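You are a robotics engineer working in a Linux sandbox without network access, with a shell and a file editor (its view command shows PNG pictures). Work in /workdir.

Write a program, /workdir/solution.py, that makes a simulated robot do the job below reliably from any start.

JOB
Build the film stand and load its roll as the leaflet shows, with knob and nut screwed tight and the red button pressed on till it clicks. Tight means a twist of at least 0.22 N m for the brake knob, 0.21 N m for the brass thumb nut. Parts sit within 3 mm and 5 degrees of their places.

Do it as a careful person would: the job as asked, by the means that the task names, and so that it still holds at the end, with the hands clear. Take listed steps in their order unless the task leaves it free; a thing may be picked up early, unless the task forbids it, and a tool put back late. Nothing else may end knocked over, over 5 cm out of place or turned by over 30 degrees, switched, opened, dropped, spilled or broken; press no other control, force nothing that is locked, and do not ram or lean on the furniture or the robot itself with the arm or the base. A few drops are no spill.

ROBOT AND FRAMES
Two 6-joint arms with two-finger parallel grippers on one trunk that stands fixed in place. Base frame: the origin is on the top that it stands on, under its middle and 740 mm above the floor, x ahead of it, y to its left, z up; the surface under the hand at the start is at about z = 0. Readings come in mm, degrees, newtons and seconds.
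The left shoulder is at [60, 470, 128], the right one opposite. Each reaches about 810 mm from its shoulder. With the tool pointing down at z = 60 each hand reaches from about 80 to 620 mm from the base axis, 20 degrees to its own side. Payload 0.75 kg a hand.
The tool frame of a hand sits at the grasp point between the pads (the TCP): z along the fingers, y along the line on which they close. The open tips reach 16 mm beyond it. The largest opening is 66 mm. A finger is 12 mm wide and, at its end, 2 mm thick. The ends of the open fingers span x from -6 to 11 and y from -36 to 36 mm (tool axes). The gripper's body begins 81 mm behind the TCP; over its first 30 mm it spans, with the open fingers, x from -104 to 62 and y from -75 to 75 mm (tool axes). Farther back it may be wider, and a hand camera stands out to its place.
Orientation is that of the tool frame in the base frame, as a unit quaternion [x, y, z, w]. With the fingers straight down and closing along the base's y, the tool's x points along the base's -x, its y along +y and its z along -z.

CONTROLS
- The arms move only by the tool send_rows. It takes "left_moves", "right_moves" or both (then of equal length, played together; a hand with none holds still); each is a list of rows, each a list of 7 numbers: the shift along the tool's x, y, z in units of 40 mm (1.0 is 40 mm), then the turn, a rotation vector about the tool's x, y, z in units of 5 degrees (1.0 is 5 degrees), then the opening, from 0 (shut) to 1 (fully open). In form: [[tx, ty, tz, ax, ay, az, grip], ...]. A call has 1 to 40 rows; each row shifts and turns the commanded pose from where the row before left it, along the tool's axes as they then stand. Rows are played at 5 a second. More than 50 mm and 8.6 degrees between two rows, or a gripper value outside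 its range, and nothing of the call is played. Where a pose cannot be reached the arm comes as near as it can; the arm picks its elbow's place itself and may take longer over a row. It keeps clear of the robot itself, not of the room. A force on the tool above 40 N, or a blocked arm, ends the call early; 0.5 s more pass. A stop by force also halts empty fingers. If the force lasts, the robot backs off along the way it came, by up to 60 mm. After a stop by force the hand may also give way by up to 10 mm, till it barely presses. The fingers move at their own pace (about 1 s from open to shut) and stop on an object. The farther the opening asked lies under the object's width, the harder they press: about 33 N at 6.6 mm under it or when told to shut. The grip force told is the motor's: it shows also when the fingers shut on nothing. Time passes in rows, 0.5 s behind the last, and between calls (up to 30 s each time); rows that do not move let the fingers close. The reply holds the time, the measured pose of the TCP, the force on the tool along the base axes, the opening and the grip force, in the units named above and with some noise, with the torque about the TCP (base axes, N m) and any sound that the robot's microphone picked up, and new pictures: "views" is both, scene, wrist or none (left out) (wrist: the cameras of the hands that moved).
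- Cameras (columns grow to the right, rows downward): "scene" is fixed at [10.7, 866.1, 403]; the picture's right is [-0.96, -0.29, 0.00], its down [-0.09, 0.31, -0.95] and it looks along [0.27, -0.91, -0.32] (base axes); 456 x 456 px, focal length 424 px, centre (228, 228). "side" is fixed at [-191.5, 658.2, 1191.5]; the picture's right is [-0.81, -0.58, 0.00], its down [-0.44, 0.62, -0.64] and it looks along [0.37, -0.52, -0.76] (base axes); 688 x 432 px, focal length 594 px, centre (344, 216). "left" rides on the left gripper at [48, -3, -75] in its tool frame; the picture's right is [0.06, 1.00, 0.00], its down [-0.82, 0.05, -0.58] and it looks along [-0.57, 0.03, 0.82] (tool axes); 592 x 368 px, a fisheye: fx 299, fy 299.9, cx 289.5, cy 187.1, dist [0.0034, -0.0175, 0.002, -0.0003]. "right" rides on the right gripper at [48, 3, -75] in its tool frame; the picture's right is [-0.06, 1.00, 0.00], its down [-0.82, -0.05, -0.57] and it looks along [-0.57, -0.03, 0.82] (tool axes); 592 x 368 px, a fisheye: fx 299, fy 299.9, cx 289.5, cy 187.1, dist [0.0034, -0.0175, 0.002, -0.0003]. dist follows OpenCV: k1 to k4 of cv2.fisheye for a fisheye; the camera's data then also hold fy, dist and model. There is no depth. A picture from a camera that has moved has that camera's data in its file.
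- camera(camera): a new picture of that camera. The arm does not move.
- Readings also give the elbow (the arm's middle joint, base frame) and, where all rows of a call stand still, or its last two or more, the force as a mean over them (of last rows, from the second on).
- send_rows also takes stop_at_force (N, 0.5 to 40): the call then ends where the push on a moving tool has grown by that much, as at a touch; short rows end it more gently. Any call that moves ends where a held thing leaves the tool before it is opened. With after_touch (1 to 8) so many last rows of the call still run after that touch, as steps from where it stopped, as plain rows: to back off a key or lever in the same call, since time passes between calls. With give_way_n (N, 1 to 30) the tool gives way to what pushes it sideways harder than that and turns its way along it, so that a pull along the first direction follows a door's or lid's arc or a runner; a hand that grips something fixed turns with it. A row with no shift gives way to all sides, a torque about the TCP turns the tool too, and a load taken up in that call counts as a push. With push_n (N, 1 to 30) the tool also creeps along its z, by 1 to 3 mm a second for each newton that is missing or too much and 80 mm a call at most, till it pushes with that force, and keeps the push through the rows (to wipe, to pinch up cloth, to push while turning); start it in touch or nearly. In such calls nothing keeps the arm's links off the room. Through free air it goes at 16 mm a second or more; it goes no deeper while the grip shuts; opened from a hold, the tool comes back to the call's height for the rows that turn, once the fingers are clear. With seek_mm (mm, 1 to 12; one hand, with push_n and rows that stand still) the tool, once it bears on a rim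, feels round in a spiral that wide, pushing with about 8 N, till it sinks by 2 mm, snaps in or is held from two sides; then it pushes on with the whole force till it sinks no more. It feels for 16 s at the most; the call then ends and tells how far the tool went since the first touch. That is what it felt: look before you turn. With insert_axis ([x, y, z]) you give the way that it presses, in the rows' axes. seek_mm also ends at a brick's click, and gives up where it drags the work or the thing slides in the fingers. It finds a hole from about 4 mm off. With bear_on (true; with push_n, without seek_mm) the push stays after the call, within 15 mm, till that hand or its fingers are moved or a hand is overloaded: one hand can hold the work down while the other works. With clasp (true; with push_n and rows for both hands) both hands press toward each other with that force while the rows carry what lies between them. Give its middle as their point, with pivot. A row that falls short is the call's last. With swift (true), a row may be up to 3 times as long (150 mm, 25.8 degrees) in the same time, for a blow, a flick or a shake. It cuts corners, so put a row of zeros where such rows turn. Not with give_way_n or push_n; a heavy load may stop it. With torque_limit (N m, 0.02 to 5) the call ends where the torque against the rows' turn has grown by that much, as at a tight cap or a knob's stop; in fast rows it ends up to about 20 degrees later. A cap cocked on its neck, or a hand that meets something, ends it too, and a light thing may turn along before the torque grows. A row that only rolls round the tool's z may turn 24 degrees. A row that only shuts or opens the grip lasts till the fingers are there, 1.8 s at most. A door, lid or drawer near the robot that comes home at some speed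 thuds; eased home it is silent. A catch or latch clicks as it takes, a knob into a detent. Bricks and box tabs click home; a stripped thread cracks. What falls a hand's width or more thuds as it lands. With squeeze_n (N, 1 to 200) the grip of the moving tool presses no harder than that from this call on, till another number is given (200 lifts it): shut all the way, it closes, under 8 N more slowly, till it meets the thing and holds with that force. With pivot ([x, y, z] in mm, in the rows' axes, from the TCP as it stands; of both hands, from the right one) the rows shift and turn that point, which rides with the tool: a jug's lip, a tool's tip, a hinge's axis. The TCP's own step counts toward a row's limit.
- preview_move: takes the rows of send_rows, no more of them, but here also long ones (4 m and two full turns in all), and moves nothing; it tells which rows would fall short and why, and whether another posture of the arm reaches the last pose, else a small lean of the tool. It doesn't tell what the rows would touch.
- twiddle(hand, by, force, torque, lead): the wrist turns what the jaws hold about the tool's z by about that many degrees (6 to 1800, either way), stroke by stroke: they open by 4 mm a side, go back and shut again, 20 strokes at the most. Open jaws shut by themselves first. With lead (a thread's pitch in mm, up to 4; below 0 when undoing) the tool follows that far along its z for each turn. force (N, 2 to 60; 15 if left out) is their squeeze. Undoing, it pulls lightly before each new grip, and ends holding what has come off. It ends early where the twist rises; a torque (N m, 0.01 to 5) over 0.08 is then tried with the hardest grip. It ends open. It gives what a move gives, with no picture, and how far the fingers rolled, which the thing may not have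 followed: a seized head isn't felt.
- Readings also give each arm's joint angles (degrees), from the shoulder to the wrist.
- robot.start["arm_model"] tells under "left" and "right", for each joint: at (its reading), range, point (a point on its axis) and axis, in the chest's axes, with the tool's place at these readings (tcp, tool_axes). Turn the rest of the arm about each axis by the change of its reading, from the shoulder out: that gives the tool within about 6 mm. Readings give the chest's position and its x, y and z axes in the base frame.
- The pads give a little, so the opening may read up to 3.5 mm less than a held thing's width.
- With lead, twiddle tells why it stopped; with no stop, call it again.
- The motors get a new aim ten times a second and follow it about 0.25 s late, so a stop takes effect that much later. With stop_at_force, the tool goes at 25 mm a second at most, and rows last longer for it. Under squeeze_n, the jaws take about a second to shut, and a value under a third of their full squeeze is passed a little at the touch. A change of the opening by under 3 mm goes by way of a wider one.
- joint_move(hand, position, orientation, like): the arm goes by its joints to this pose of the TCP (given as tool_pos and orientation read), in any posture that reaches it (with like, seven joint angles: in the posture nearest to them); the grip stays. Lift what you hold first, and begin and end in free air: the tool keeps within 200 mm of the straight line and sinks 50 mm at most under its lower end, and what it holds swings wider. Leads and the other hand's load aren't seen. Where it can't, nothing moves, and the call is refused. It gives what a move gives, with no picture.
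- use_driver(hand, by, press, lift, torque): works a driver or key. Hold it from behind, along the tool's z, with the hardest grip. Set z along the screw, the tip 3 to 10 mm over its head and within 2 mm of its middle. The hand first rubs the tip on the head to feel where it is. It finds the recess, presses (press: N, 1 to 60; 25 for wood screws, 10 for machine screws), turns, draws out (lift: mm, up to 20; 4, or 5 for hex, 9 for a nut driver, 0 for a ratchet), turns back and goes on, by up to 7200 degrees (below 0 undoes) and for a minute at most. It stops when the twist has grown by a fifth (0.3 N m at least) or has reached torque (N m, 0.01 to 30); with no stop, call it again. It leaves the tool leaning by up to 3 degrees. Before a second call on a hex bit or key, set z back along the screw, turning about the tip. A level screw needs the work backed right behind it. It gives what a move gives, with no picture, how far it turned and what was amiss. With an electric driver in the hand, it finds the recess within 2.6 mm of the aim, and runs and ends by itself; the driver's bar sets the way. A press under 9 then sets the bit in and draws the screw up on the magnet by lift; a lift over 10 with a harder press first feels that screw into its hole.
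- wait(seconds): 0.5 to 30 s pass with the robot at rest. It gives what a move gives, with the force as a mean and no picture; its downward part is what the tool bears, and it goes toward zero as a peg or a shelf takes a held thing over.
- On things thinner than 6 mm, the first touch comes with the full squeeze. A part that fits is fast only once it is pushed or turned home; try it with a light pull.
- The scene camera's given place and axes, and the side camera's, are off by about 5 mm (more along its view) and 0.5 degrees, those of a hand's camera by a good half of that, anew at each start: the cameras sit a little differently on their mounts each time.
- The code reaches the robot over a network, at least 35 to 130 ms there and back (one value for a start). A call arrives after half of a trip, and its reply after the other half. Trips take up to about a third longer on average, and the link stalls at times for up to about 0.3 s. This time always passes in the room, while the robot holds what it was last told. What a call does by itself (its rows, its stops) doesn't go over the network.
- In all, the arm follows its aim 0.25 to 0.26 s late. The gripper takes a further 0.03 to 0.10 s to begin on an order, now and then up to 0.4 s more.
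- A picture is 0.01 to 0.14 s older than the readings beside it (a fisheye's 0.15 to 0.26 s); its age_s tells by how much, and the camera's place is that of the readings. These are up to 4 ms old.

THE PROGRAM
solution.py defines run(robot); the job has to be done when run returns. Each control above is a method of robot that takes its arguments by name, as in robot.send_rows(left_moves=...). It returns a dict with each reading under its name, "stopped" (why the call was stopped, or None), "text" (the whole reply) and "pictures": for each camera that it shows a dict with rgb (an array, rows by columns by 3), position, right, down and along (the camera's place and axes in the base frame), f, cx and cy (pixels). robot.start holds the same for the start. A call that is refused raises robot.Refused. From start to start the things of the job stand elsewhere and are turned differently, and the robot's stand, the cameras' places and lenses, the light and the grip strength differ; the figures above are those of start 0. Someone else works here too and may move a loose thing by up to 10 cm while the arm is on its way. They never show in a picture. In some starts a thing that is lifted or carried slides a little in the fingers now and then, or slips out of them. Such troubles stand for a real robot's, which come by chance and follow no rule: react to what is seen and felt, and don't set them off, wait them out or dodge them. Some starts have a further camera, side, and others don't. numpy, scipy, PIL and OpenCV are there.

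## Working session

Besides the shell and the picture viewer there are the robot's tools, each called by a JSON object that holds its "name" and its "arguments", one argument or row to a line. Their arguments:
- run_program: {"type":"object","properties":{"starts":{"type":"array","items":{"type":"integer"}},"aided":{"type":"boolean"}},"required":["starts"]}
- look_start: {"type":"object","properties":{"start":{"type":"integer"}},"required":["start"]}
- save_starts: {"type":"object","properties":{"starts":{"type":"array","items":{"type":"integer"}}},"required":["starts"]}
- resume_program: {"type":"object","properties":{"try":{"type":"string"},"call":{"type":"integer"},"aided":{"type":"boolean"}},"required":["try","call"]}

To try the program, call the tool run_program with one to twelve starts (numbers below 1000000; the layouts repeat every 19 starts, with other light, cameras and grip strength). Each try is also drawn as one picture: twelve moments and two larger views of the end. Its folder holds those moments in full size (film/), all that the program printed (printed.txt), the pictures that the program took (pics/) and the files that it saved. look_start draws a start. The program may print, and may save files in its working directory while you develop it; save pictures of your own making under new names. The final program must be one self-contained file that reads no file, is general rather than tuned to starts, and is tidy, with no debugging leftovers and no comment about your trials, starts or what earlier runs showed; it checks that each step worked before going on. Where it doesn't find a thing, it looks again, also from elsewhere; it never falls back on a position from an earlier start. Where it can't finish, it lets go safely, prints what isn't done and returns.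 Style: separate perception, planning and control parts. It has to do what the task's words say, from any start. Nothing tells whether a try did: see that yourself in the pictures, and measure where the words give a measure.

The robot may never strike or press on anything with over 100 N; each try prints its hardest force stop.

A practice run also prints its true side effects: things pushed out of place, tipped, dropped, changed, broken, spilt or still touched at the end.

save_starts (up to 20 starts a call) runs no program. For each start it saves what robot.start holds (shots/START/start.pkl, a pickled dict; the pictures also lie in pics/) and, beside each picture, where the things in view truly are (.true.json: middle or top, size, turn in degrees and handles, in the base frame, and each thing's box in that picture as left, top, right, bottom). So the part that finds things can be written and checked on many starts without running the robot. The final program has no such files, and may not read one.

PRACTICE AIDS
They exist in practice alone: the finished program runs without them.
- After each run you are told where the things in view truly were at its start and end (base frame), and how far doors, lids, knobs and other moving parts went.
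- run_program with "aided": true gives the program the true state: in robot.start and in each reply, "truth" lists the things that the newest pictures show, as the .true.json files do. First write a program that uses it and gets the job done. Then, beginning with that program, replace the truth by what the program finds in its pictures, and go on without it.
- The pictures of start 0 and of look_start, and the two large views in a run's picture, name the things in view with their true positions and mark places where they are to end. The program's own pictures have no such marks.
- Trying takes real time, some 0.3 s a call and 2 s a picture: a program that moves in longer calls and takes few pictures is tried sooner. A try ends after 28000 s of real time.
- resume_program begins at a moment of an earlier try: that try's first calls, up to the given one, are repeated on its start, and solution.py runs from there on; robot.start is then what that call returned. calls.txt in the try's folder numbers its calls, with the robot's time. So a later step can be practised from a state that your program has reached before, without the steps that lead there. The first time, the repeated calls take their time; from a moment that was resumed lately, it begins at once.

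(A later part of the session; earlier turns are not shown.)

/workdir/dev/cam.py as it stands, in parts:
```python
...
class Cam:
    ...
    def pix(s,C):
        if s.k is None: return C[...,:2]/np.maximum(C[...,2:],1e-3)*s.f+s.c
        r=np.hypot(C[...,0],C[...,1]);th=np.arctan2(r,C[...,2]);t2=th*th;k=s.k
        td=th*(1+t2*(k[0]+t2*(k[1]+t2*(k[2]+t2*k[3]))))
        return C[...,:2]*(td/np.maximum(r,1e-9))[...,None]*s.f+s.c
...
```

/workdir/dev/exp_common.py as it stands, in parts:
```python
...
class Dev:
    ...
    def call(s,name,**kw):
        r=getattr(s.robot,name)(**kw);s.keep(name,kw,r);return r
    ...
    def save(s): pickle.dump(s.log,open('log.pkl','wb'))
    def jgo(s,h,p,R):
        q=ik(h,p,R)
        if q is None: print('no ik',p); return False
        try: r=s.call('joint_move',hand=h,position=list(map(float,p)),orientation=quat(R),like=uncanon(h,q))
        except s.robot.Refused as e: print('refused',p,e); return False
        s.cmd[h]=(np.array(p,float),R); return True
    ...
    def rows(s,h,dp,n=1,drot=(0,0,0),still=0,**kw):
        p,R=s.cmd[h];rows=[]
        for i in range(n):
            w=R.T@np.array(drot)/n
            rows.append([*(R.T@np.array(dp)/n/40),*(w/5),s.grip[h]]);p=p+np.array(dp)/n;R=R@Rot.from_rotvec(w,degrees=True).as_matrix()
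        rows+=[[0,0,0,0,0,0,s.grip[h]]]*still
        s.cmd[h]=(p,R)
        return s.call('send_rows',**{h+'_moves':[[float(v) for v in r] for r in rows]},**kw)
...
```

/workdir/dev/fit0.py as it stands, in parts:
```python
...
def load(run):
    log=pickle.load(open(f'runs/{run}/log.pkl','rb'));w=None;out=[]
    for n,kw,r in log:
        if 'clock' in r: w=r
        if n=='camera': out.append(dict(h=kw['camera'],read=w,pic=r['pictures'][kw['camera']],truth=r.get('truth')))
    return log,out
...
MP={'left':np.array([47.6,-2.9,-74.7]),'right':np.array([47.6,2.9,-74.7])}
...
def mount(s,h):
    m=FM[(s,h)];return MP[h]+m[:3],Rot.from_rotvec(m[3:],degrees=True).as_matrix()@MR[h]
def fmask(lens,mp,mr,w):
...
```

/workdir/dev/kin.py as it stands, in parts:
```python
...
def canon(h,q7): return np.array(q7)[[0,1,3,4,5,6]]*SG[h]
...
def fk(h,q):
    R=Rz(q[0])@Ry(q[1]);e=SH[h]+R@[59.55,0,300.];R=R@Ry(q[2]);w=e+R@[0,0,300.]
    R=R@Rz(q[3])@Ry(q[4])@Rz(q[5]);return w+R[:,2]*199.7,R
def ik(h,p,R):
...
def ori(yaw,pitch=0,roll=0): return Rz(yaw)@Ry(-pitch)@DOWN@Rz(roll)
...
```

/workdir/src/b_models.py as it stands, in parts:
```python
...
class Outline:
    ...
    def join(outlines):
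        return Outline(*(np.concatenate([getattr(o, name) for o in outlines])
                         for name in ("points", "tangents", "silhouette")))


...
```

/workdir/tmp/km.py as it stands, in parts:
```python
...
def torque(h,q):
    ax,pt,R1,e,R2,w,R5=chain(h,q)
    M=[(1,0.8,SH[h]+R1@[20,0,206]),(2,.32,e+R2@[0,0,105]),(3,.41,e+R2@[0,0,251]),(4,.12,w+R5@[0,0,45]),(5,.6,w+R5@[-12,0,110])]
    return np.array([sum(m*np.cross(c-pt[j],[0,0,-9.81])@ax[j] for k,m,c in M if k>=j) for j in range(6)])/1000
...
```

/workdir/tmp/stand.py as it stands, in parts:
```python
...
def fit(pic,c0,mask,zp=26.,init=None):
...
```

```bash
cd /workdir && python3 - <<'E'
import sys; sys.path[:0]=['dev','.','tmp']
from fit0 import *
import km
np.set_printoptions(precision=2,suppress=True,linewidth=170)
print({(tuple(d['chest position']),tuple(d['arm_model'][h]['point'][1])) for d in (pickle.load(open(f'shots/{s}/start.pkl','rb')) for s in range(19)) for h in ('left','right')})
# command->read error in joint space versus gravity torque
for run in ('005_start3','005_start6','006_start0','006_start2','006_start11','006_start13'):
  log=pickle.load(open(f'runs/{run}/log.pkl','rb'))
  for h in ('left','right'):
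    E=[];T=[];S=[];F=[];prev=canon(h,log[0][2][h+'_joint angles'])
    for i,(n,kw,r) in enumerate(log):
        if n=='joint_move' and kw['hand']==h:
            qc=canon(h,kw['like']);q=canon(h,r[h+'_joint angles']);E.append(q-qc);T.append(km.torque(h,q));S.append(np.sign(qc-prev)*(abs(qc-prev)>2));F.append(fk(h,q)[0]-r[h+'_tool_pos'])
        if 'clock' in r: prev=canon(h,r[h+'_joint angles'])
    E,T,S=map(np.array,(E,T,S));out=[]
    for j in range(6):
        A=np.c_[T[:,j],S[:,j]];x=np.linalg.lstsq(A,E[:,j],rcond=1e-3)[0];out.append('%5.2f %5.2f (%.2f)'%(*x,(E[:,j]-A@x).std()))
    print(run[-7:],h[0],' | '.join(out),np.abs(F).max().round(1))
print(T[:8])
E
```

```text
{((0.2, -0.0, 127.8), (60.0, -470.0, 0.0)), ((0.1, 0.1, 127.9), (60.0, 470.0, 0.0)), ((-0.1, -0.1, 128.3), (60.0, -470.0, 0.0)), ((-0.2, 0.0, 128.0), (60.0, -470.0, 0.0)), ((-0.0, -0.1, 128.0), (60.0, 470.0, 0.0)), ((-0.1, 0.1, 128.1), (60.0, -470.0, 0.0)), ((0.1, 0.1, 128.1), (60.0, -470.0, 0.0)), ((0.1, -0.0, 128.0), (60.0, 470.0, 0.0)), ((0.0, 0.0, 127.8), (60.0, -470.0, 0.0)), ((0.1, 0.1, 127.9), (60.0, -470.0, 0.0)), ((-0.0, -0.1, 128.0), (60.0, -470.0, 0.0)), ((-0.1, -0.0, 127.9), (60.0, 470.0, 0.0)), ((0.0, 0.0, 128.2), (60.0, 470.0, 0.0)), ((-0.1, -0.1, 128.0), (60.0, 470.0, 0.0)), ((0.1, -0.0, 128.0), (60.0, -470.0, 0.0)), ((0.0, -0.0, 128.0), (60.0, 470.0, 0.0)), ((0.0, -0.0, 127.9), (60.0, 470.0, 0.0)), ((0.0, 0.0, 128.2), (60.0, -470.0, 0.0)), ((-0.1, -0.0, 127.9), (60.0, -470.0, 0.0)), ((-0.1, -0.1, 128.0), (60.0, -470.0, 0.0)), ((0.1, 0.1, 128.2), (60.0, 470.0, 0.0)), ((0.0, -0.0, 128.0), (60.0, -470.0, 0.0)), ((0.0, -0.0, 127.9), (60.0, -470.0, 0.0)), ((0.1, 0.1, 128.0), (60.0, 470.0, 0.0)), ((0.1, -0.2, 128.1), (60.0, 470.0, 0.0)), ((0.1, 0.1, 128.2), (60.0, -470.0, 0.0)), ((0.2, -0.0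, 127.8), (60.0, 470.0, 0.0)), ((-0.1, -0.1, 128.3), (60.0, 470.0, 0.0)), ((-0.2, 0.0, 128.0), (60.0, 470.0, 0.0)), ((-0.1, 0.1, 128.1), (60.0, 470.0, 0.0)), ((0.1, 0.1, 128.0), (60.0, -470.0, 0.0)), ((0.1, -0.2, 128.1), (60.0, -470.0, 0.0)), ((0.1, 0.1, 128.1), (60.0, 470.0, 0.0)), ((0.0, 0.0, 127.8), (60.0, 470.0, 0.0))}
_start3 l  0.00 -0.03 (0.15) |  0.13 -0.69 (0.24) |  0.14 -0.49 (0.23) |  1.12 -0.15 (0.14) |  0.19 -0.25 (0.20) |  4.18 -0.19 (0.19) 0.7
_start3 r  0.00 -0.11 (0.11) |  0.13 -0.77 (0.29) |  0.15 -0.66 (0.24) |  0.94 -0.26 (0.14) |  0.35 -0.29 (0.20) |  4.91 -0.28 (0.17) 0.7
_start6 l  0.00 -0.04 (0.20) |  0.13 -0.75 (0.30) |  0.12 -0.49 (0.21) |  1.08 -0.25 (0.19) |  0.41 -0.26 (0.17) |  2.73 -0.26 (0.23) 0.8
_start6 r  0.00 -0.12 (0.11) |  0.14 -0.67 (0.25) |  0.13 -0.53 (0.20) |  0.65 -0.23 (0.12) |  0.57 -0.26 (0.17) |  4.81 -0.21 (0.16) 0.8
_start0 l  0.00 -0.11 (0.12) |  0.14 -0.61 (0.12) |  0.13 -0.51 (0.12) |  0.30 -0.34 (0.11) |  0.46 -0.18 (0.15) |  0.00 -0.20 (0.17) 0.6
_start0 r  0.00 -0.11 (0.16) |  0.15 -0.60 (0.18) |  0.14 -0.48 (0.13) |  0.92 -0.17 (0.10) | -0.15 -0.22 (0.15) |  0.00 -0.28 (0.14) 0.6
_start2 l  0.00 -0.13 (0.11) |  0.15 -0.59 (0.15) |  0.10 -0.44 (0.16) |  0.85 -0.24 (0.06) |  0.44 -0.15 (0.15) |  0.00 -0.22 (0.16) 0.5
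_start2 r  0.00 -0.13 (0.13) |  0.14 -0.58 (0.17) |  0.14 -0.62 (0.15) |  0.86 -0.21 (0.14) |  0.71 -0.21 (0.18) |  0.00 -0.25 (0.20) 0.4
start11 l  0.00 -0.13 (0.15) |  0.13 -0.45 (0.18) |  0.13 -0.39 (0.14) |  0.36 -0.27 (0.10) |  0.14 -0.22 (0.14) |  0.00 -0.20 (0.21) 0.4
start11 r  0.00 -0.80 (2.64) |  0.14 -0.59 (0.27) |  0.17 -0.62 (0.35) | -1.46 -0.95 (0.96) | -0.96 -0.33 (0.29) | -1422.50 -0.80 (1.14) 0.5
start13 l  0.00 -0.10 (0.16) |  0.14 -0.69 (0.19) |  0.12 -0.56 (0.17) |  1.15 -0.15 (0.11) |  0.71 -0.33 (0.13) |  0.00 -0.15 (0.23) 0.4
start13 r  0.00 -0.08 (0.10) |  0.15 -0.58 (0.25) |  0.11 -0.46 (0.17) |  0.73 -0.20 (0.10) |  0.99 -0.18 (0.11) |  0.00 -0.25 (0.17) 0.5
[[ 0.    1.22  3.44  0.02  0.06  0.  ]
 [ 0.    6.43  3.4   0.    0.06  0.  ]
 [ 0.    3.95  3.36 -0.09 -0.08 -0.  ]
 [ 0.    4.62  3.34 -0.07 -0.09 -0.  ]
 [ 0.    6.19  3.34 -0.03 -0.05 -0.  ]
 [ 0.    7.    3.46  0.04  0.04 -0.  ]
 [ 0.    1.22  3.44  0.03  0.06 -0.  ]
 [ 0.    4.69  3.41  0.06 -0.05 -0.  ]]
```

```bash
cd /workdir && cat dev/kin.py dev/exp_common.py > solution.py && cat >> solution.py <<'E'
np.set_printoptions(precision=2,suppress=True,linewidth=170)
BAND=np.array([.12,.62,.52,.23,.24,.23])
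def qrows(d,h,Q,still=2):
    p,R=d.cmd[h];rows=[]
    for q in Q:
        p1,R1=fk(h,q);rows.append([*(R.T@(p1-p)/40),*(Rot.from_matrix(R.T@R1).as_rotvec(degrees=True)/5),1.]);p,R=p1,R1
    rows+=[[0,0,0,0,0,0,1.]]*still;d.cmd[h]=(p,R)
    return d.call('send_rows',**{h+'_moves':[[float(v) for v in r] for r in rows]})
def run(robot):
    d=Dev(robot);h='left';rng=np.random.default_rng(0)
    d.jgo('right',[230,-400,280],ori(0))
    P=np.array([340,60,250.]);R=ori(-40,20);d.jgo(h,P,R);q0=ik(h,P,R)
    modes={'plain':[0,0],
     'h1 2>0 16':[(-1)**i*a for i,a in enumerate(np.linspace(2,0,16))],
     'h1 4>0 16':[(-1)**i*a for i,a in enumerate(np.linspace(4,0,16))],
     'h1 3>1 24':[(-1)**i*a for i,a in enumerate(np.linspace(3,1,24))]+[0],
     'h2 2>.5 10':[(-1)**i*a for i,a in enumerate(np.linspace(2,.5,10)) for _ in (0,1)]+[0],
     'h2 1.6>.7 18':[(-1)**i*a for i,a in enumerate(np.linspace(1.6,.7,18)) for _ in (0,1)]+[0]}
    for name,m in modes.items():
        E=[];X=[]
        for k in range(8):
            q=q0+rng.normal(0,.4,6);r=qrows(d,h,[q+a*BAND for a in m]);E.append(canon(h,r[h+'_joint angles'])-q);X.append(np.array(r[h+'_tool_pos'])-fk(h,q)[0])
        print(name,np.mean(E,0),np.std(E,0),np.mean(X,0),np.std(X,0))
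    # one-sided approach from a fixed offset
    for name,m in (('side fast',[3,3,0]),('side slow',[3,3,2,1,.5,0]),('other slow',[-3,-3,-2,-1,-.5,0])):
        E=[];X=[]
        for k in range(8):
            q=q0+rng.normal(0,.4,6);r=qrows(d,h,[q+a*BAND for a in m]);E.append(canon(h,r[h+'_joint angles'])-q);X.append(np.array(r[h+'_tool_pos'])-fk(h,q)[0])
        print(name,np.mean(E,0),np.std(E,0),np.mean(X,0),np.std(X,0))
        for w in (1,3):
            r=d.call('wait',seconds=w);print('   later',canon(h,r[h+'_joint angles'])-q,np.array(r[h+'_tool_pos'])-fk(h,q)[0],'was',X[-1])
    # slow ramp of all joints
    for k in range(24):
        qq=q+BAND*.25*k;r=qrows(d,h,[qq]);print(k,(canon(h,r[h+'_joint angles'])-q),np.array(r[h+'_tool_pos'])-fk(h,q)[0])
    d.save()
E
```

```text
(no output)
```

{"name": "run_program", "arguments": {
  "starts": [3]
}}

```text
start 3: the program crashed; ended at 47 s after 19 calls; force stops 0; side effects: none; picture: runs/007_start3/film.png
truly, at the start (base frame, mm): brake disc middle [238.0, 55.0, 16.0], turned 147.0 degrees; lower core plug middle [496.0, 287.0, 20.0], turned 2.0 degrees; bundling film roll middle [263.0, -308.0, 52.0], turned -74.0 degrees; upper core plug middle [366.0, -172.0, 25.0], turned 99.0 degrees; collar middle [136.0, -102.0, 8.0], turned 2.0 degrees; guide roller middle [370.0, 210.0, 56.0], turned 121.0 degrees; bridge bar middle [144.0, -40.0, 12.0], turned 18.0 degrees; brake knob middle [219.0, 264.0, 23.0], turned -71.0 degrees; brass thumb nut middle [362.0, 137.0, 20.0], turned -173.0 degrees; film catch button middle [443.0, 55.0, 21.0], turned 36.0 degrees; film stand base middle [353.0, 0.0, 82.0], turned -90.0 degrees; film stand board middle [333.0, 0.0, 13.0], turned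 -90.0 degrees; film stand leaflet middle [593.0, 0.0, 133.0], turned -90.0 degrees
truly, at the end (base frame, mm): brake disc middle [238.0, 55.0, 16.0], turned 147.0 degrees; lower core plug middle [496.0, 287.0, 20.0], turned 2.0 degrees; bundling film roll middle [263.0, -308.0, 52.0], turned -74.0 degrees; upper core plug middle [366.0, -172.0, 25.0], turned 99.0 degrees; collar middle [136.0, -102.0, 8.0], turned 2.0 degrees; guide roller middle [370.0, 210.0, 56.0], turned 121.0 degrees; bridge bar middle [144.0, -40.0, 12.0], turned 18.0 degrees; brake knob middle [219.0, 264.0, 23.0], turned -71.0 degrees; brass thumb nut middle [362.0, 137.0, 20.0], turned -173.0 degrees; film catch button middle [443.0, 55.0, 21.0], turned 36.0 degrees; film stand base middle [353.0, 0.0, 82.0], turned -90.0 degrees; film stand board middle [333.0, 0.0, 13.0], turned -90.0 degrees; film stand leaflet middle [593.0, 0.0, 133.0], turned -90.0 degrees
plain [-0.03  1.41  0.43 -0.08  0.14  0.01] [0.15 0.21 0.16 0.16 0.17 0.12] [  0.19  -1.31 -15.39] [1.06 0.48 2.03]
h1 2>0 16 [ 0.06  0.99  0.55 -0.11  0.05  0.11] [0.06 0.26 0.14 0.11 0.17 0.17] [  0.14  -0.09 -12.23] [0.63 0.73 2.43]
Traceback (most recent call last):
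  File "solution.py", line 86, in run
    q=q0+rng.normal(0,.4,6);r=qrows(d,h,[q+a*BAND for a in m]);E.append(canon(h,r[h+'_joint angles'])-q);X.append(np.array(r[h+'_tool_pos'])-fk(h,q)[0])
                              ~~~~~^^^^^^^^^^^^^^^^^^^^^^^^^^^
  File "solution.py", line 72, in qrows
    return d.call('send_rows',**{h+'_moves':[[float(v) for v in r] for r in rows]})
           ~~~~~~^^^^^^^^^^^^^^^^^^^^^^^^^^^^^^^^^^^^^^^^^^^^^^^^^^^^^^^^^^^^^^^^^^
  File "solution.py", line 43, in call
    r=getattr(s.robot,name)(**kw);s.keep(name,kw,r);return r
Refused: row 2 steps farther than a row can; nothing moved
```

```bash
cd /workdir && sed -i 's/^BAND=.*/BAND=np.array([.12,.62,-.52,.23,.24,.23])/' solution.py && python3 - <<'E'
s=open('solution.py').read()
s=s.replace("""     'h1 2>0 16':[(-1)**i*a for i,a in enumerate(np.linspace(2,0,16))],\n""","")
s=s.replace("""'plain':[0,0],""","""'h3 1.5>.6 12':[(-1)**i*a for i,a in enumerate(np.linspace(1.5,.6,12)) for _ in (0,1,2)]+[0],""")
open('solution.py','w').write(s)
E
```

```text
(no output)
```

{"name": "run_program", "arguments": {
  "starts": [3]
}}

```text
start 3: the program ran to its end; ended at 348 s after 96 calls; force stops 0; side effects: none; picture: runs/008_start3/film.png
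truly, at the start (base frame, mm): brake disc middle [238.0, 55.0, 16.0], turned 147.0 degrees; lower core plug middle [496.0, 287.0, 20.0], turned 2.0 degrees; bundling film roll middle [263.0, -308.0, 52.0], turned -74.0 degrees; upper core plug middle [366.0, -172.0, 25.0], turned 99.0 degrees; collar middle [136.0, -102.0, 8.0], turned 2.0 degrees; guide roller middle [370.0, 210.0, 56.0], turned 121.0 degrees; bridge bar middle [144.0, -40.0, 12.0], turned 18.0 degrees; brake knob middle [219.0, 264.0, 23.0], turned -71.0 degrees; brass thumb nut middle [362.0, 137.0, 20.0], turned -173.0 degrees; film catch button middle [443.0, 55.0, 21.0], turned 36.0 degrees; film stand base middle [353.0, 0.0, 82.0], turned -90.0 degrees; film stand board middle [333.0, 0.0, 13.0], turned -90.0 degrees; film stand leaflet middle [593.0, 0.0, 133.0], turned -90.0 degrees
truly, at the end (base frame, mm): brake disc middle [238.0, 55.0, 16.0], turned 147.0 degrees; lower core plug middle [496.0, 287.0, 20.0], turned 2.0 degrees; bundling film roll middle [263.0, -308.0, 52.0], turned -74.0 degrees; upper core plug middle [366.0, -172.0, 25.0], turned 99.0 degrees; collar middle [136.0, -102.0, 8.0], turned 2.0 degrees; guide roller middle [370.0, 210.0, 56.0], turned 121.0 degrees; bridge bar middle [144.0, -40.0, 12.0], turned 18.0 degrees; brake knob middle [219.0, 264.0, 23.0], turned -71.0 degrees; brass thumb nut middle [362.0, 137.0, 20.0], turned -173.0 degrees; film catch button middle [443.0, 55.0, 21.0], turned 36.0 degrees; film stand base middle [353.0, 0.0, 82.0], turned -90.0 degrees; film stand board middle [333.0, 0.0, 13.0], turned -90.0 degrees; film stand leaflet middle [593.0, 0.0, 133.0], turned -90.0 degrees
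06 -0.11] [0.09 0.09 0.18 0.12 0.12 0.13] [ -0.81  -0.3  -11.2 ] [0.8  0.25 1.19]
side fast [0.04 1.49 0.49 0.16 0.23 0.19] [0.05 0.1  0.19 0.13 0.16 0.06] [  1.37  -0.26 -16.08] [0.65 0.43 0.72]
   later [0.01 1.55 0.2  0.3  0.48 0.15] [  1.83  -0.75 -15.16] was [  1.93  -0.85 -15.26]
   later [0.01 1.55 0.2  0.2  0.38 0.15] [  1.53  -0.55 -14.86] was [  1.93  -0.85 -15.26]
side slow [-0.04  1.51  0.35  0.13  0.29  0.06] [0.07 0.13 0.21 0.08 0.12 0.17] [  0.69  -0.98 -15.63] [0.45 0.62 0.37]
   later [-0.1   1.64  0.07  0.24  0.41  0.18] [  0.82  -1.6  -15.29] was [  0.92  -1.7  -15.59]
   later [-0.1   1.54  0.17  0.24  0.41  0.18] [  0.62  -1.5  -14.79] was [  0.92  -1.7  -15.59]
other slow [-0.34  0.03  1.16  0.03 -0.12 -0.38] [0.06 0.1  0.15 0.11 0.1  0.1 ] [-3.56  0.79 -7.51] [0.6  0.45 0.53]
   later [-0.37 -0.03  1.26  0.14 -0.1  -0.4 ] [-3.48  1.44 -7.61] was [-3.58  1.54 -7.71]
   later [-0.37  0.07  1.16  0.14 -0.1  -0.4 ] [-3.18  1.24 -7.31] was [-3.58  1.54 -7.71]
0 [-0.37  0.07  1.16  0.14 -0.1  -0.4 ] [-3.18  1.14 -7.31]
1 [-0.37  0.07  1.16  0.14 -0.1  -0.4 ] [-3.08  1.14 -7.31]
2 [-0.27  0.07  1.06  0.14 -0.1  -0.4 ] [-3.08  0.84 -7.51]
3 [-0.27  0.27  0.96  0.14 -0.   -0.4 ] [-2.68  0.14 -8.71]
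4 [-0.17  0.57  0.86  0.14 -0.   -0.2 ] [-1.48  0.04 -9.81]
5 [-0.17  0.57  0.76  0.14 -0.   -0.2 ] [-1.38 -0.06 -9.71]
6 [-0.07  0.97  0.46  0.24  0.1  -0.1 ] [ -0.18  -0.36 -11.01]
7 [-0.07  0.97  0.46  0.24  0.1  -0.1 ] [ -0.08  -0.46 -10.91]
8 [-0.07  0.97  0.36  0.74  0.2  -0.1 ] [  1.52   0.34 -11.21]
9 [-0.07  1.17  0.36  0.74  0.2  -0.1 ] [  1.72  -0.06 -12.11]
10 [-0.07  1.37  0.06  0.74  0.3  -0.  ] [  2.22  -0.56 -12.21]
11 [-0.07  1.67 -0.34  0.74  0.4  -0.  ] [  2.92  -1.56 -13.11]
12 [-0.07  1.77 -0.34  0.74  0.5   0.1 ] [  3.42  -1.36 -13.21]
13 [ 0.03  1.77 -0.34  0.74  0.5   0.2 ] [  3.72  -0.86 -13.31]
14 [ 0.03  2.27 -0.94  0.74  1.1   0.3 ] [  4.42  -1.16 -14.41]
15 [ 0.13  2.27 -0.94  0.74  1.1   0.4 ] [  5.32  -0.86 -14.71]
16 [ 0.13  2.27 -0.94  0.74  1.1   0.4 ] [  5.42  -0.86 -14.81]
17 [ 0.23  2.47 -1.04  0.74  1.1   0.6 ] [  6.42  -0.86 -16.01]
18 [ 0.33  2.77 -1.14  0.74  1.    0.7 ] [  7.82  -1.36 -18.21]
19 [ 0.33  2.87 -1.24  0.74  1.    0.7 ] [  7.92  -1.46 -18.01]
20 [ 0.33  2.97 -1.24  1.34  1.    0.7 ] [  9.82  -0.96 -19.01]
21 [ 0.33  3.07 -1.24  1.34  1.    0.7 ] [  9.82  -1.06 -19.11]
22 [ 0.33  3.07 -1.34  1.34  1.    0.7 ] [  9.92  -1.16 -19.11]
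23 [ 0.33  3.37 -1.44  1.34  1.    0.7 ] [ 10.42  -1.86 -21.21]
```

```bash
cd /workdir && head -24 runs/008_start3/printed.txt
```

```text
h3 1.5>.6 12 [-0.02  1.08  0.39 -0.07  0.19 -0.04] [0.04 0.13 0.18 0.11 0.19 0.18] [ -0.1   -0.76 -11.88] [0.34 0.66 0.87]
h1 4>0 16 [-0.04  1.19  0.3   0.04  0.28 -0.08] [0.08 0.1  0.15 0.09 0.24 0.16] [  0.24  -0.66 -12.26] [0.43 0.69 1.25]
h1 3>1 24 [-0.14  1.05  0.35  0.01  0.18 -0.16] [0.08 0.03 0.21 0.09 0.15 0.11] [ -0.57  -1.12 -11.23] [0.5  0.5  0.97]
h2 2>.5 10 [-0.08  0.87  0.57 -0.02  0.13 -0.01] [0.07 0.08 0.15 0.05 0.14 0.15] [ -0.74  -0.31 -11.17] [0.53 0.61 0.97]
h2 1.6>.7 18 [-0.12  0.81  0.67  0.04  0.06 -0.11] [0.09 0.09 0.18 0.12 0.12 0.13] [ -0.81  -0.3  -11.2 ] [0.8  0.25 1.19]
side fast [0.04 1.49 0.49 0.16 0.23 0.19] [0.05 0.1  0.19 0.13 0.16 0.06] [  1.37  -0.26 -16.08] [0.65 0.43 0.72]
   later [0.01 1.55 0.2  0.3  0.48 0.15] [  1.83  -0.75 -15.16] was [  1.93  -0.85 -15.26]
   later [0.01 1.55 0.2  0.2  0.38 0.15] [  1.53  -0.55 -14.86] was [  1.93  -0.85 -15.26]
side slow [-0.04  1.51  0.35  0.13  0.29  0.06] [0.07 0.13 0.21 0.08 0.12 0.17] [  0.69  -0.98 -15.63] [0.45 0.62 0.37]
   later [-0.1   1.64  0.07  0.24  0.41  0.18] [  0.82  -1.6  -15.29] was [  0.92  -1.7  -15.59]
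   later [-0.1   1.54  0.17  0.24  0.41  0.18] [  0.62  -1.5  -14.79] was [  0.92  -1.7  -15.59]
other slow [-0.34  0.03  1.16  0.03 -0.12 -0.38] [0.06 0.1  0.15 0.11 0.1  0.1 ] [-3.56  0.79 -7.51] [0.6  0.45 0.53]
   later [-0.37 -0.03  1.26  0.14 -0.1  -0.4 ] [-3.48  1.44 -7.61] was [-3.58  1.54 -7.71]
   later [-0.37  0.07  1.16  0.14 -0.1  -0.4 ] [-3.18  1.24 -7.31] was [-3.58  1.54 -7.71]
0 [-0.37  0.07  1.16  0.14 -0.1  -0.4 ] [-3.18  1.14 -7.31]
1 [-0.37  0.07  1.16  0.14 -0.1  -0.4 ] [-3.08  1.14 -7.31]
2 [-0.27  0.07  1.06  0.14 -0.1  -0.4 ] [-3.08  0.84 -7.51]
3 [-0.27  0.27  0.96  0.14 -0.   -0.4 ] [-2.68  0.14 -8.71]
4 [-0.17  0.57  0.86  0.14 -0.   -0.2 ] [-1.48  0.04 -9.81]
5 [-0.17  0.57  0.76  0.14 -0.   -0.2 ] [-1.38 -0.06 -9.71]
6 [-0.07  0.97  0.46  0.24  0.1  -0.1 ] [ -0.18  -0.36 -11.01]
7 [-0.07  0.97  0.46  0.24  0.1  -0.1 ] [ -0.08  -0.46 -10.91]
8 [-0.07  0.97  0.36  0.74  0.2  -0.1 ] [  1.52   0.34 -11.21]
9 [-0.07  1.17  0.36  0.74  0.2  -0.1 ] [  1.72  -0.06 -12.11]
```

```bash
cd /workdir && python3 tmp/km.py 2>&1 | grep -v '^ *$'
```

```text
3 left off [1.99 0.95 1.63 0.27 0.43 0.11] 
3 left off+flex [1.82 1.11 1.51 0.27 0.4  0.11] 
3 left +play [1.81 1.12 1.5  0.27 0.4  0.11] 
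      [-0.76 -0.6  -0.49 -0.19 -1.89 -1.35  0.    0.1   0.38 -0.55  0.19 -1.88  0.   -0.6  -0.49  0.1  -0.06  0.09]
3 left +mount [1.51 1.28 1.49 0.2  0.28 0.11] 
3 left +base [1.16 1.27 1.06 0.14 0.21 0.11] 
      [-0.06  0.05 -1.07  0.44 -2.3  -0.55  0.    0.06  0.64 -0.17 -0.72 -0.51  0.    0.05 -1.07 -0.01 -0.05 -0.14  0.73  0.48 -0.44  0.3  -0.12 -0.06 -9.17 -1.98  3.83 -0.57  0.33 -0.06]
3 right off [1.49 1.83 1.67 0.26 0.33 0.15] 
3 right off+flex [1.46 1.9  1.35 0.26 0.31 0.13] 
3 right +play [1.51 1.89 1.34 0.25 0.29 0.13] 
      [-0.43  0.52 -1.44 -0.5   2.16  1.26  0.   -0.07  0.43  0.6  -0.48 -1.54 -0.    0.52 -1.44 -0.12  0.11  0.28]
3 right +mount [1.51 1.55 1.44 0.19 0.28 0.11] 
3 right +base [1.27 1.25 1.26 0.07 0.25 0.05] 
      [ 0.09  0.24 -0.2  -0.86  1.61  0.89 -0.    0.01  0.08  0.97  0.11 -1.93 -0.    0.24 -0.2  -0.08  0.01  0.15 -0.25  0.24  1.15 -0.14  0.13  0.94  4.33  1.12  2.49  0.66 -0.1   0.09]
6 left off [1.37 1.06 1.39 0.26 0.26 0.14] 
6 left off+flex [1.37 1.05 1.31 0.26 0.27 0.14] 
6 left +play [1.37 1.04 1.31 0.26 0.27 0.14] 
      [-0.99  0.26 -0.97  2.33  0.2  -1.77 -0.   -0.02  0.29 -0.29 -0.05  1.58  0.    0.26 -0.97  0.04 -0.03 -0.01]
6 left +mount [1.3  0.97 1.35 0.15 0.22 0.13] 
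6 left +base [1.32 1.04 0.92 0.11 0.2  0.13] 
      [-0.55 -0.   -1.42  3.15 -0.14 -0.68  0.    0.    0.61 -1.   -0.89  2.03 -0.   -0.   -1.42  0.05 -0.02 -0.14  0.29 -0.49 -0.73  0.28 -0.04 -1.15 -3.   -0.84  1.51  0.18  0.86 -0.55]
6 right off [1.4  1.48 0.68 0.25 0.25 0.19] 
6 right off+flex [1.37 1.46 0.68 0.24 0.27 0.16] 
6 right +play [1.37 1.45 0.68 0.24 0.27 0.16] 
      [ 0.98  0.08 -0.68 -1.61 -0.87  0.52  0.    0.02  0.25  0.44 -0.09 -0.58  0.    0.08 -0.68 -0.01  0.1   0.25]
6 right +mount [1.3  1.3  0.62 0.13 0.22 0.12] 
6 right +base [1.   1.32 0.57 0.15 0.15 0.11] 
      [ 0.26  0.36 -0.07 -1.61 -1.39 -0.48  0.    0.03  0.12  0.94 -0.13 -0.93  0.    0.36 -0.07 -0.09  0.    0.12 -0.06 -0.27  0.16 -0.24  0.04  0.54 -3.17  2.2   3.72  0.62 -0.33  0.26]
```

```bash
cd /workdir && cat > tmp/colstat.py <<'E'
import sys; sys.path[:0]=['dev','.','tmp']
from fit0 import *
import stand as S
np.set_printoptions(precision=2,suppress=True,linewidth=170)
def feat(c): l=np.log(c+0.08);return np.stack([l[...,0]-l[...,1],l[...,2]-l[...,1],l.mean(-1)],-1)
R={}
for s in range(19):
    d=pickle.load(open(f'shots/{s}/start.pkl','rb'))
    T={}
    for f in glob.glob(f'shots/{s}/pics/*.true.json'): T.update({t['name']:t for t in json.load(open(f))['things']})
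    c0=np.array([*T['film stand base']['centre'][:2],0])
    for h in MP:
        pic=d['pictures'][h];cam=Cam(pic);mask=fmask(cam,*mount(s,h),66)
        try: p,Rm,I=S.fit(pic,c0,mask)
        except Exception as e: print(s,h,'x');continue
        def px(P):
            u=cam.pix((P-p)@Rm).round().astype(int);ok=(u>=0).all(1)&(u<[592,368]).all(1);u=u[ok];u=u[~mask[u[:,1],u[:,0]]];return cv2.blur(pic['rgb'],(3,3))[u[:,1],u[:,0]].astype(float)
        g=np.mgrid[-160:121:10,-320:321:10].reshape(2,-1).T;g=g[(abs(g[:,0])>80)|(abs(g[:,1])>115)];b=px(np.c_[g,np.full(len(g),12)]);grey=np.median(b,0)
        g=np.mgrid[-50:51:5,-85:86:5].reshape(2,-1).T;pl=px(np.c_[g,np.full(len(g),26)])
        g=np.mgrid[-260:-190:10,-400:401:10].reshape(2,-1).T;tb=px(np.c_[g,np.zeros(len(g))])
        md=lambda a:(np.median(feat(a/grey),0) if len(a)>10 else None)
        print(s,h[0],'%.2f'%I['good'],grey,np.percentile(feat(b/grey),[10,90],0).T.ravel(),md(pl),md(tb))
E
python3 tmp/colstat.py 2>&1 | grep -v Warn
```

```text
0 l 0.93 [ 91. 111. 127.] [-0.02  0.   -0.01  0.02 -0.03  0.19] [-0.51 -0.3  -0.45] None
0 r 0.84 [ 90. 106. 118.] [-0.02  0.02 -0.01  0.02 -0.01  0.13] [-0.45 -0.22 -0.39] None
Traceback (most recent call last):
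  File "/workdir/tmp/colstat.py", line 11, in <module>
    c0=np.array([*T['film stand base']['centre'][:2],0])
                  ~^^^^^^^^^^^^^^^^^^^
KeyError: 'film stand base'
```

```bash
cd /workdir && sed -i "s/    c0=np.array(\[\*T\['film stand base'\]/    if 'film stand base' not in T: print(s,'nobase',list(T)); continue\n&/" tmp/colstat.py && python3 tmp/colstat.py 2>&1 | grep -v Warn | cut -c1-150
```

```text
0 l 0.93 [ 91. 111. 127.] [-0.02  0.   -0.01  0.02 -0.03  0.19] [-0.51 -0.3  -0.45] None
0 r 0.84 [ 90. 106. 118.] [-0.02  0.02 -0.01  0.02 -0.01  0.13] [-0.45 -0.22 -0.39] None
1 nobase ['brake disc', 'lower core plug', 'bundling film roll', 'upper core plug', 'collar', 'guide roller', 'bridge bar', 'brake knob', 'brass thumb
2 l 0.96 [ 78.  90. 101.] [-0.02  0.01 -0.03  0.01 -0.09  0.13] [-0.49 -0.31 -0.56] None
2 r 0.95 [ 81.  96. 107.] [-0.03  0.   -0.02  0.02 -0.27  0.16] [-0.49 -0.29 -0.53] None
3 l 0.95 [ 98. 114. 124.] [-0.02  0.01 -0.02  0.01 -0.23  0.15] [-0.5  -0.3  -0.44] None
3 r 0.97 [119. 126. 127.] [-0.03  0.08 -0.08  0.02 -0.24  0.13] [-0.48 -0.26 -0.4 ] None
4 l 0.94 [ 90. 102. 111.] [-0.03  0.02 -0.03  0.01 -0.16  0.17] [-0.51 -0.32 -0.48] None
4 r 0.89 [ 80.  95. 105.] [-0.03  0.04 -0.03  0.02 -0.35  0.13] [-0.49 -0.28 -0.43] None
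5 l 0.93 [ 88. 100. 110.] [-0.01  0.03 -0.01  0.02 -0.19  0.18] [-0.49 -0.29 -0.5 ] None
5 r 0.88 [107. 121. 134.] [-0.01  0.02 -0.01  0.01 -0.08  0.17] [-0.44 -0.26 -0.43] None
6 l 0.93 [121. 144. 157.] [-0.01  0.01 -0.01  0.01  0.01  0.13] [-0.46 -0.27 -0.47] None
6 r 0.93 [ 92. 107. 113.] [-0.01  0.01 -0.01  0.02 -0.01  0.13] [-0.49 -0.27 -0.46] None
7 nobase ['brake disc', 'lower core plug', 'bundling film roll', 'upper core plug', 'collar', 'guide roller', 'bridge bar', 'brake knob', 'brass thumb
8 l 0.94 [ 91. 107. 116.] [-0.02  0.01 -0.02  0.03 -0.22  0.12] [-0.48 -0.29 -0.46] None
8 r 0.98 [ 81.  94. 101.] [-0.02  0.01 -0.01  0.03 -0.18  0.12] [-0.47 -0.25 -0.44] None
9 l 1.00 [74. 87. 97.] [-0.01  0.   -0.01  0.01  0.04  0.11] None None
9 r 0.81 [ 88. 102. 109.] [-0.02  0.03 -0.02  0.01 -0.06  0.12] [-0.47 -0.27 -0.49] None
10 l 0.98 [ 91. 105. 120.] [-0.02  0.   -0.01  0.02 -0.1   0.14] [-0.51 -0.27 -0.56] None
10 r 0.91 [ 97. 109. 120.] [-0.01  0.02 -0.02  0.02 -0.07  0.14] [-0.44 -0.22 -0.41] None
11 l 0.93 [ 84. 102. 112.] [-0.02  0.01 -0.01  0.03 -0.06  0.17] [-0.48 -0.29 -0.52] None
11 r 0.98 [112. 138. 150.] [-0.03  0.01 -0.02  0.12 -0.64  0.14] [-0.37 -0.21 -0.33] None
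12 l 0.93 [ 92. 103. 106.] [-0.02  0.02 -0.02  0.02 -0.34  0.14] [-0.49 -0.3  -0.55] [ 0.24 -0.38  0.31]
12 r 0.85 [108. 124. 131.] [-0.01  0.02 -0.02  0.02 -0.11  0.13] [-0.45 -0.28 -0.47] None
13 l 0.87 [ 90. 109. 119.] [-0.02  0.01 -0.01  0.03 -0.21  0.16] [-0.53 -0.29 -0.47] [ 0.23 -0.32  0.4 ]
13 r 0.91 [ 97.5 107.  112. ] [-0.01  0.02 -0.02  0.01 -0.34  0.16] [-0.5  -0.29 -0.41] None
14 l 0.87 [ 78.  94. 107.] [-0.02  0.01 -0.02  0.03 -0.12  0.19] [-0.49 -0.31 -0.49] None
14 r 0.97 [ 99. 110. 116.] [-0.01  0.06 -0.04  0.02 -0.43  0.15] [-0.39 -0.22 -0.3 ] None
15 l 0.90 [ 99. 111. 118.] [-0.02  0.01 -0.01  0.02  0.03  0.16] [-0.48 -0.28 -0.47] None
15 r 0.93 [114. 128. 136.] [-0.01  0.01 -0.01  0.01 -0.02  0.11] [-0.4  -0.23 -0.39] None
16 l 0.82 [ 87.  97. 108.] [-0.02  0.07 -0.03  0.02 -0.14  0.2 ] [-0.5  -0.27 -0.46] None
16 r 0.92 [108. 124. 139.] [-0.01  0.02 -0.02  0.02 -0.1   0.15] [-0.44 -0.23 -0.42] None
17 l 0.92 [65. 78. 90.] [-0.03  0.01 -0.03  0.02 -0.13  0.19] [-0.52 -0.33 -0.46] [ 0.25 -0.36  0.49]
17 r 0.86 [ 79.  97. 109.] [-0.02  0.06 -0.04  0.01 -0.65  0.25] [-0.47 -0.29 -0.32] [ 0.25 -0.36  0.46]
18 l 0.91 [ 95. 105. 111.] [-0.01  0.01 -0.02  0.01 -0.03  0.2 ] [-0.51 -0.31 -0.44] None
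18 r 0.92 [104. 118. 130.] [-0.02  0.02 -0.01  0.01 -0.07  0.16] [-0.49 -0.28 -0.41] [ 0.22 -0.32  0.35]
```

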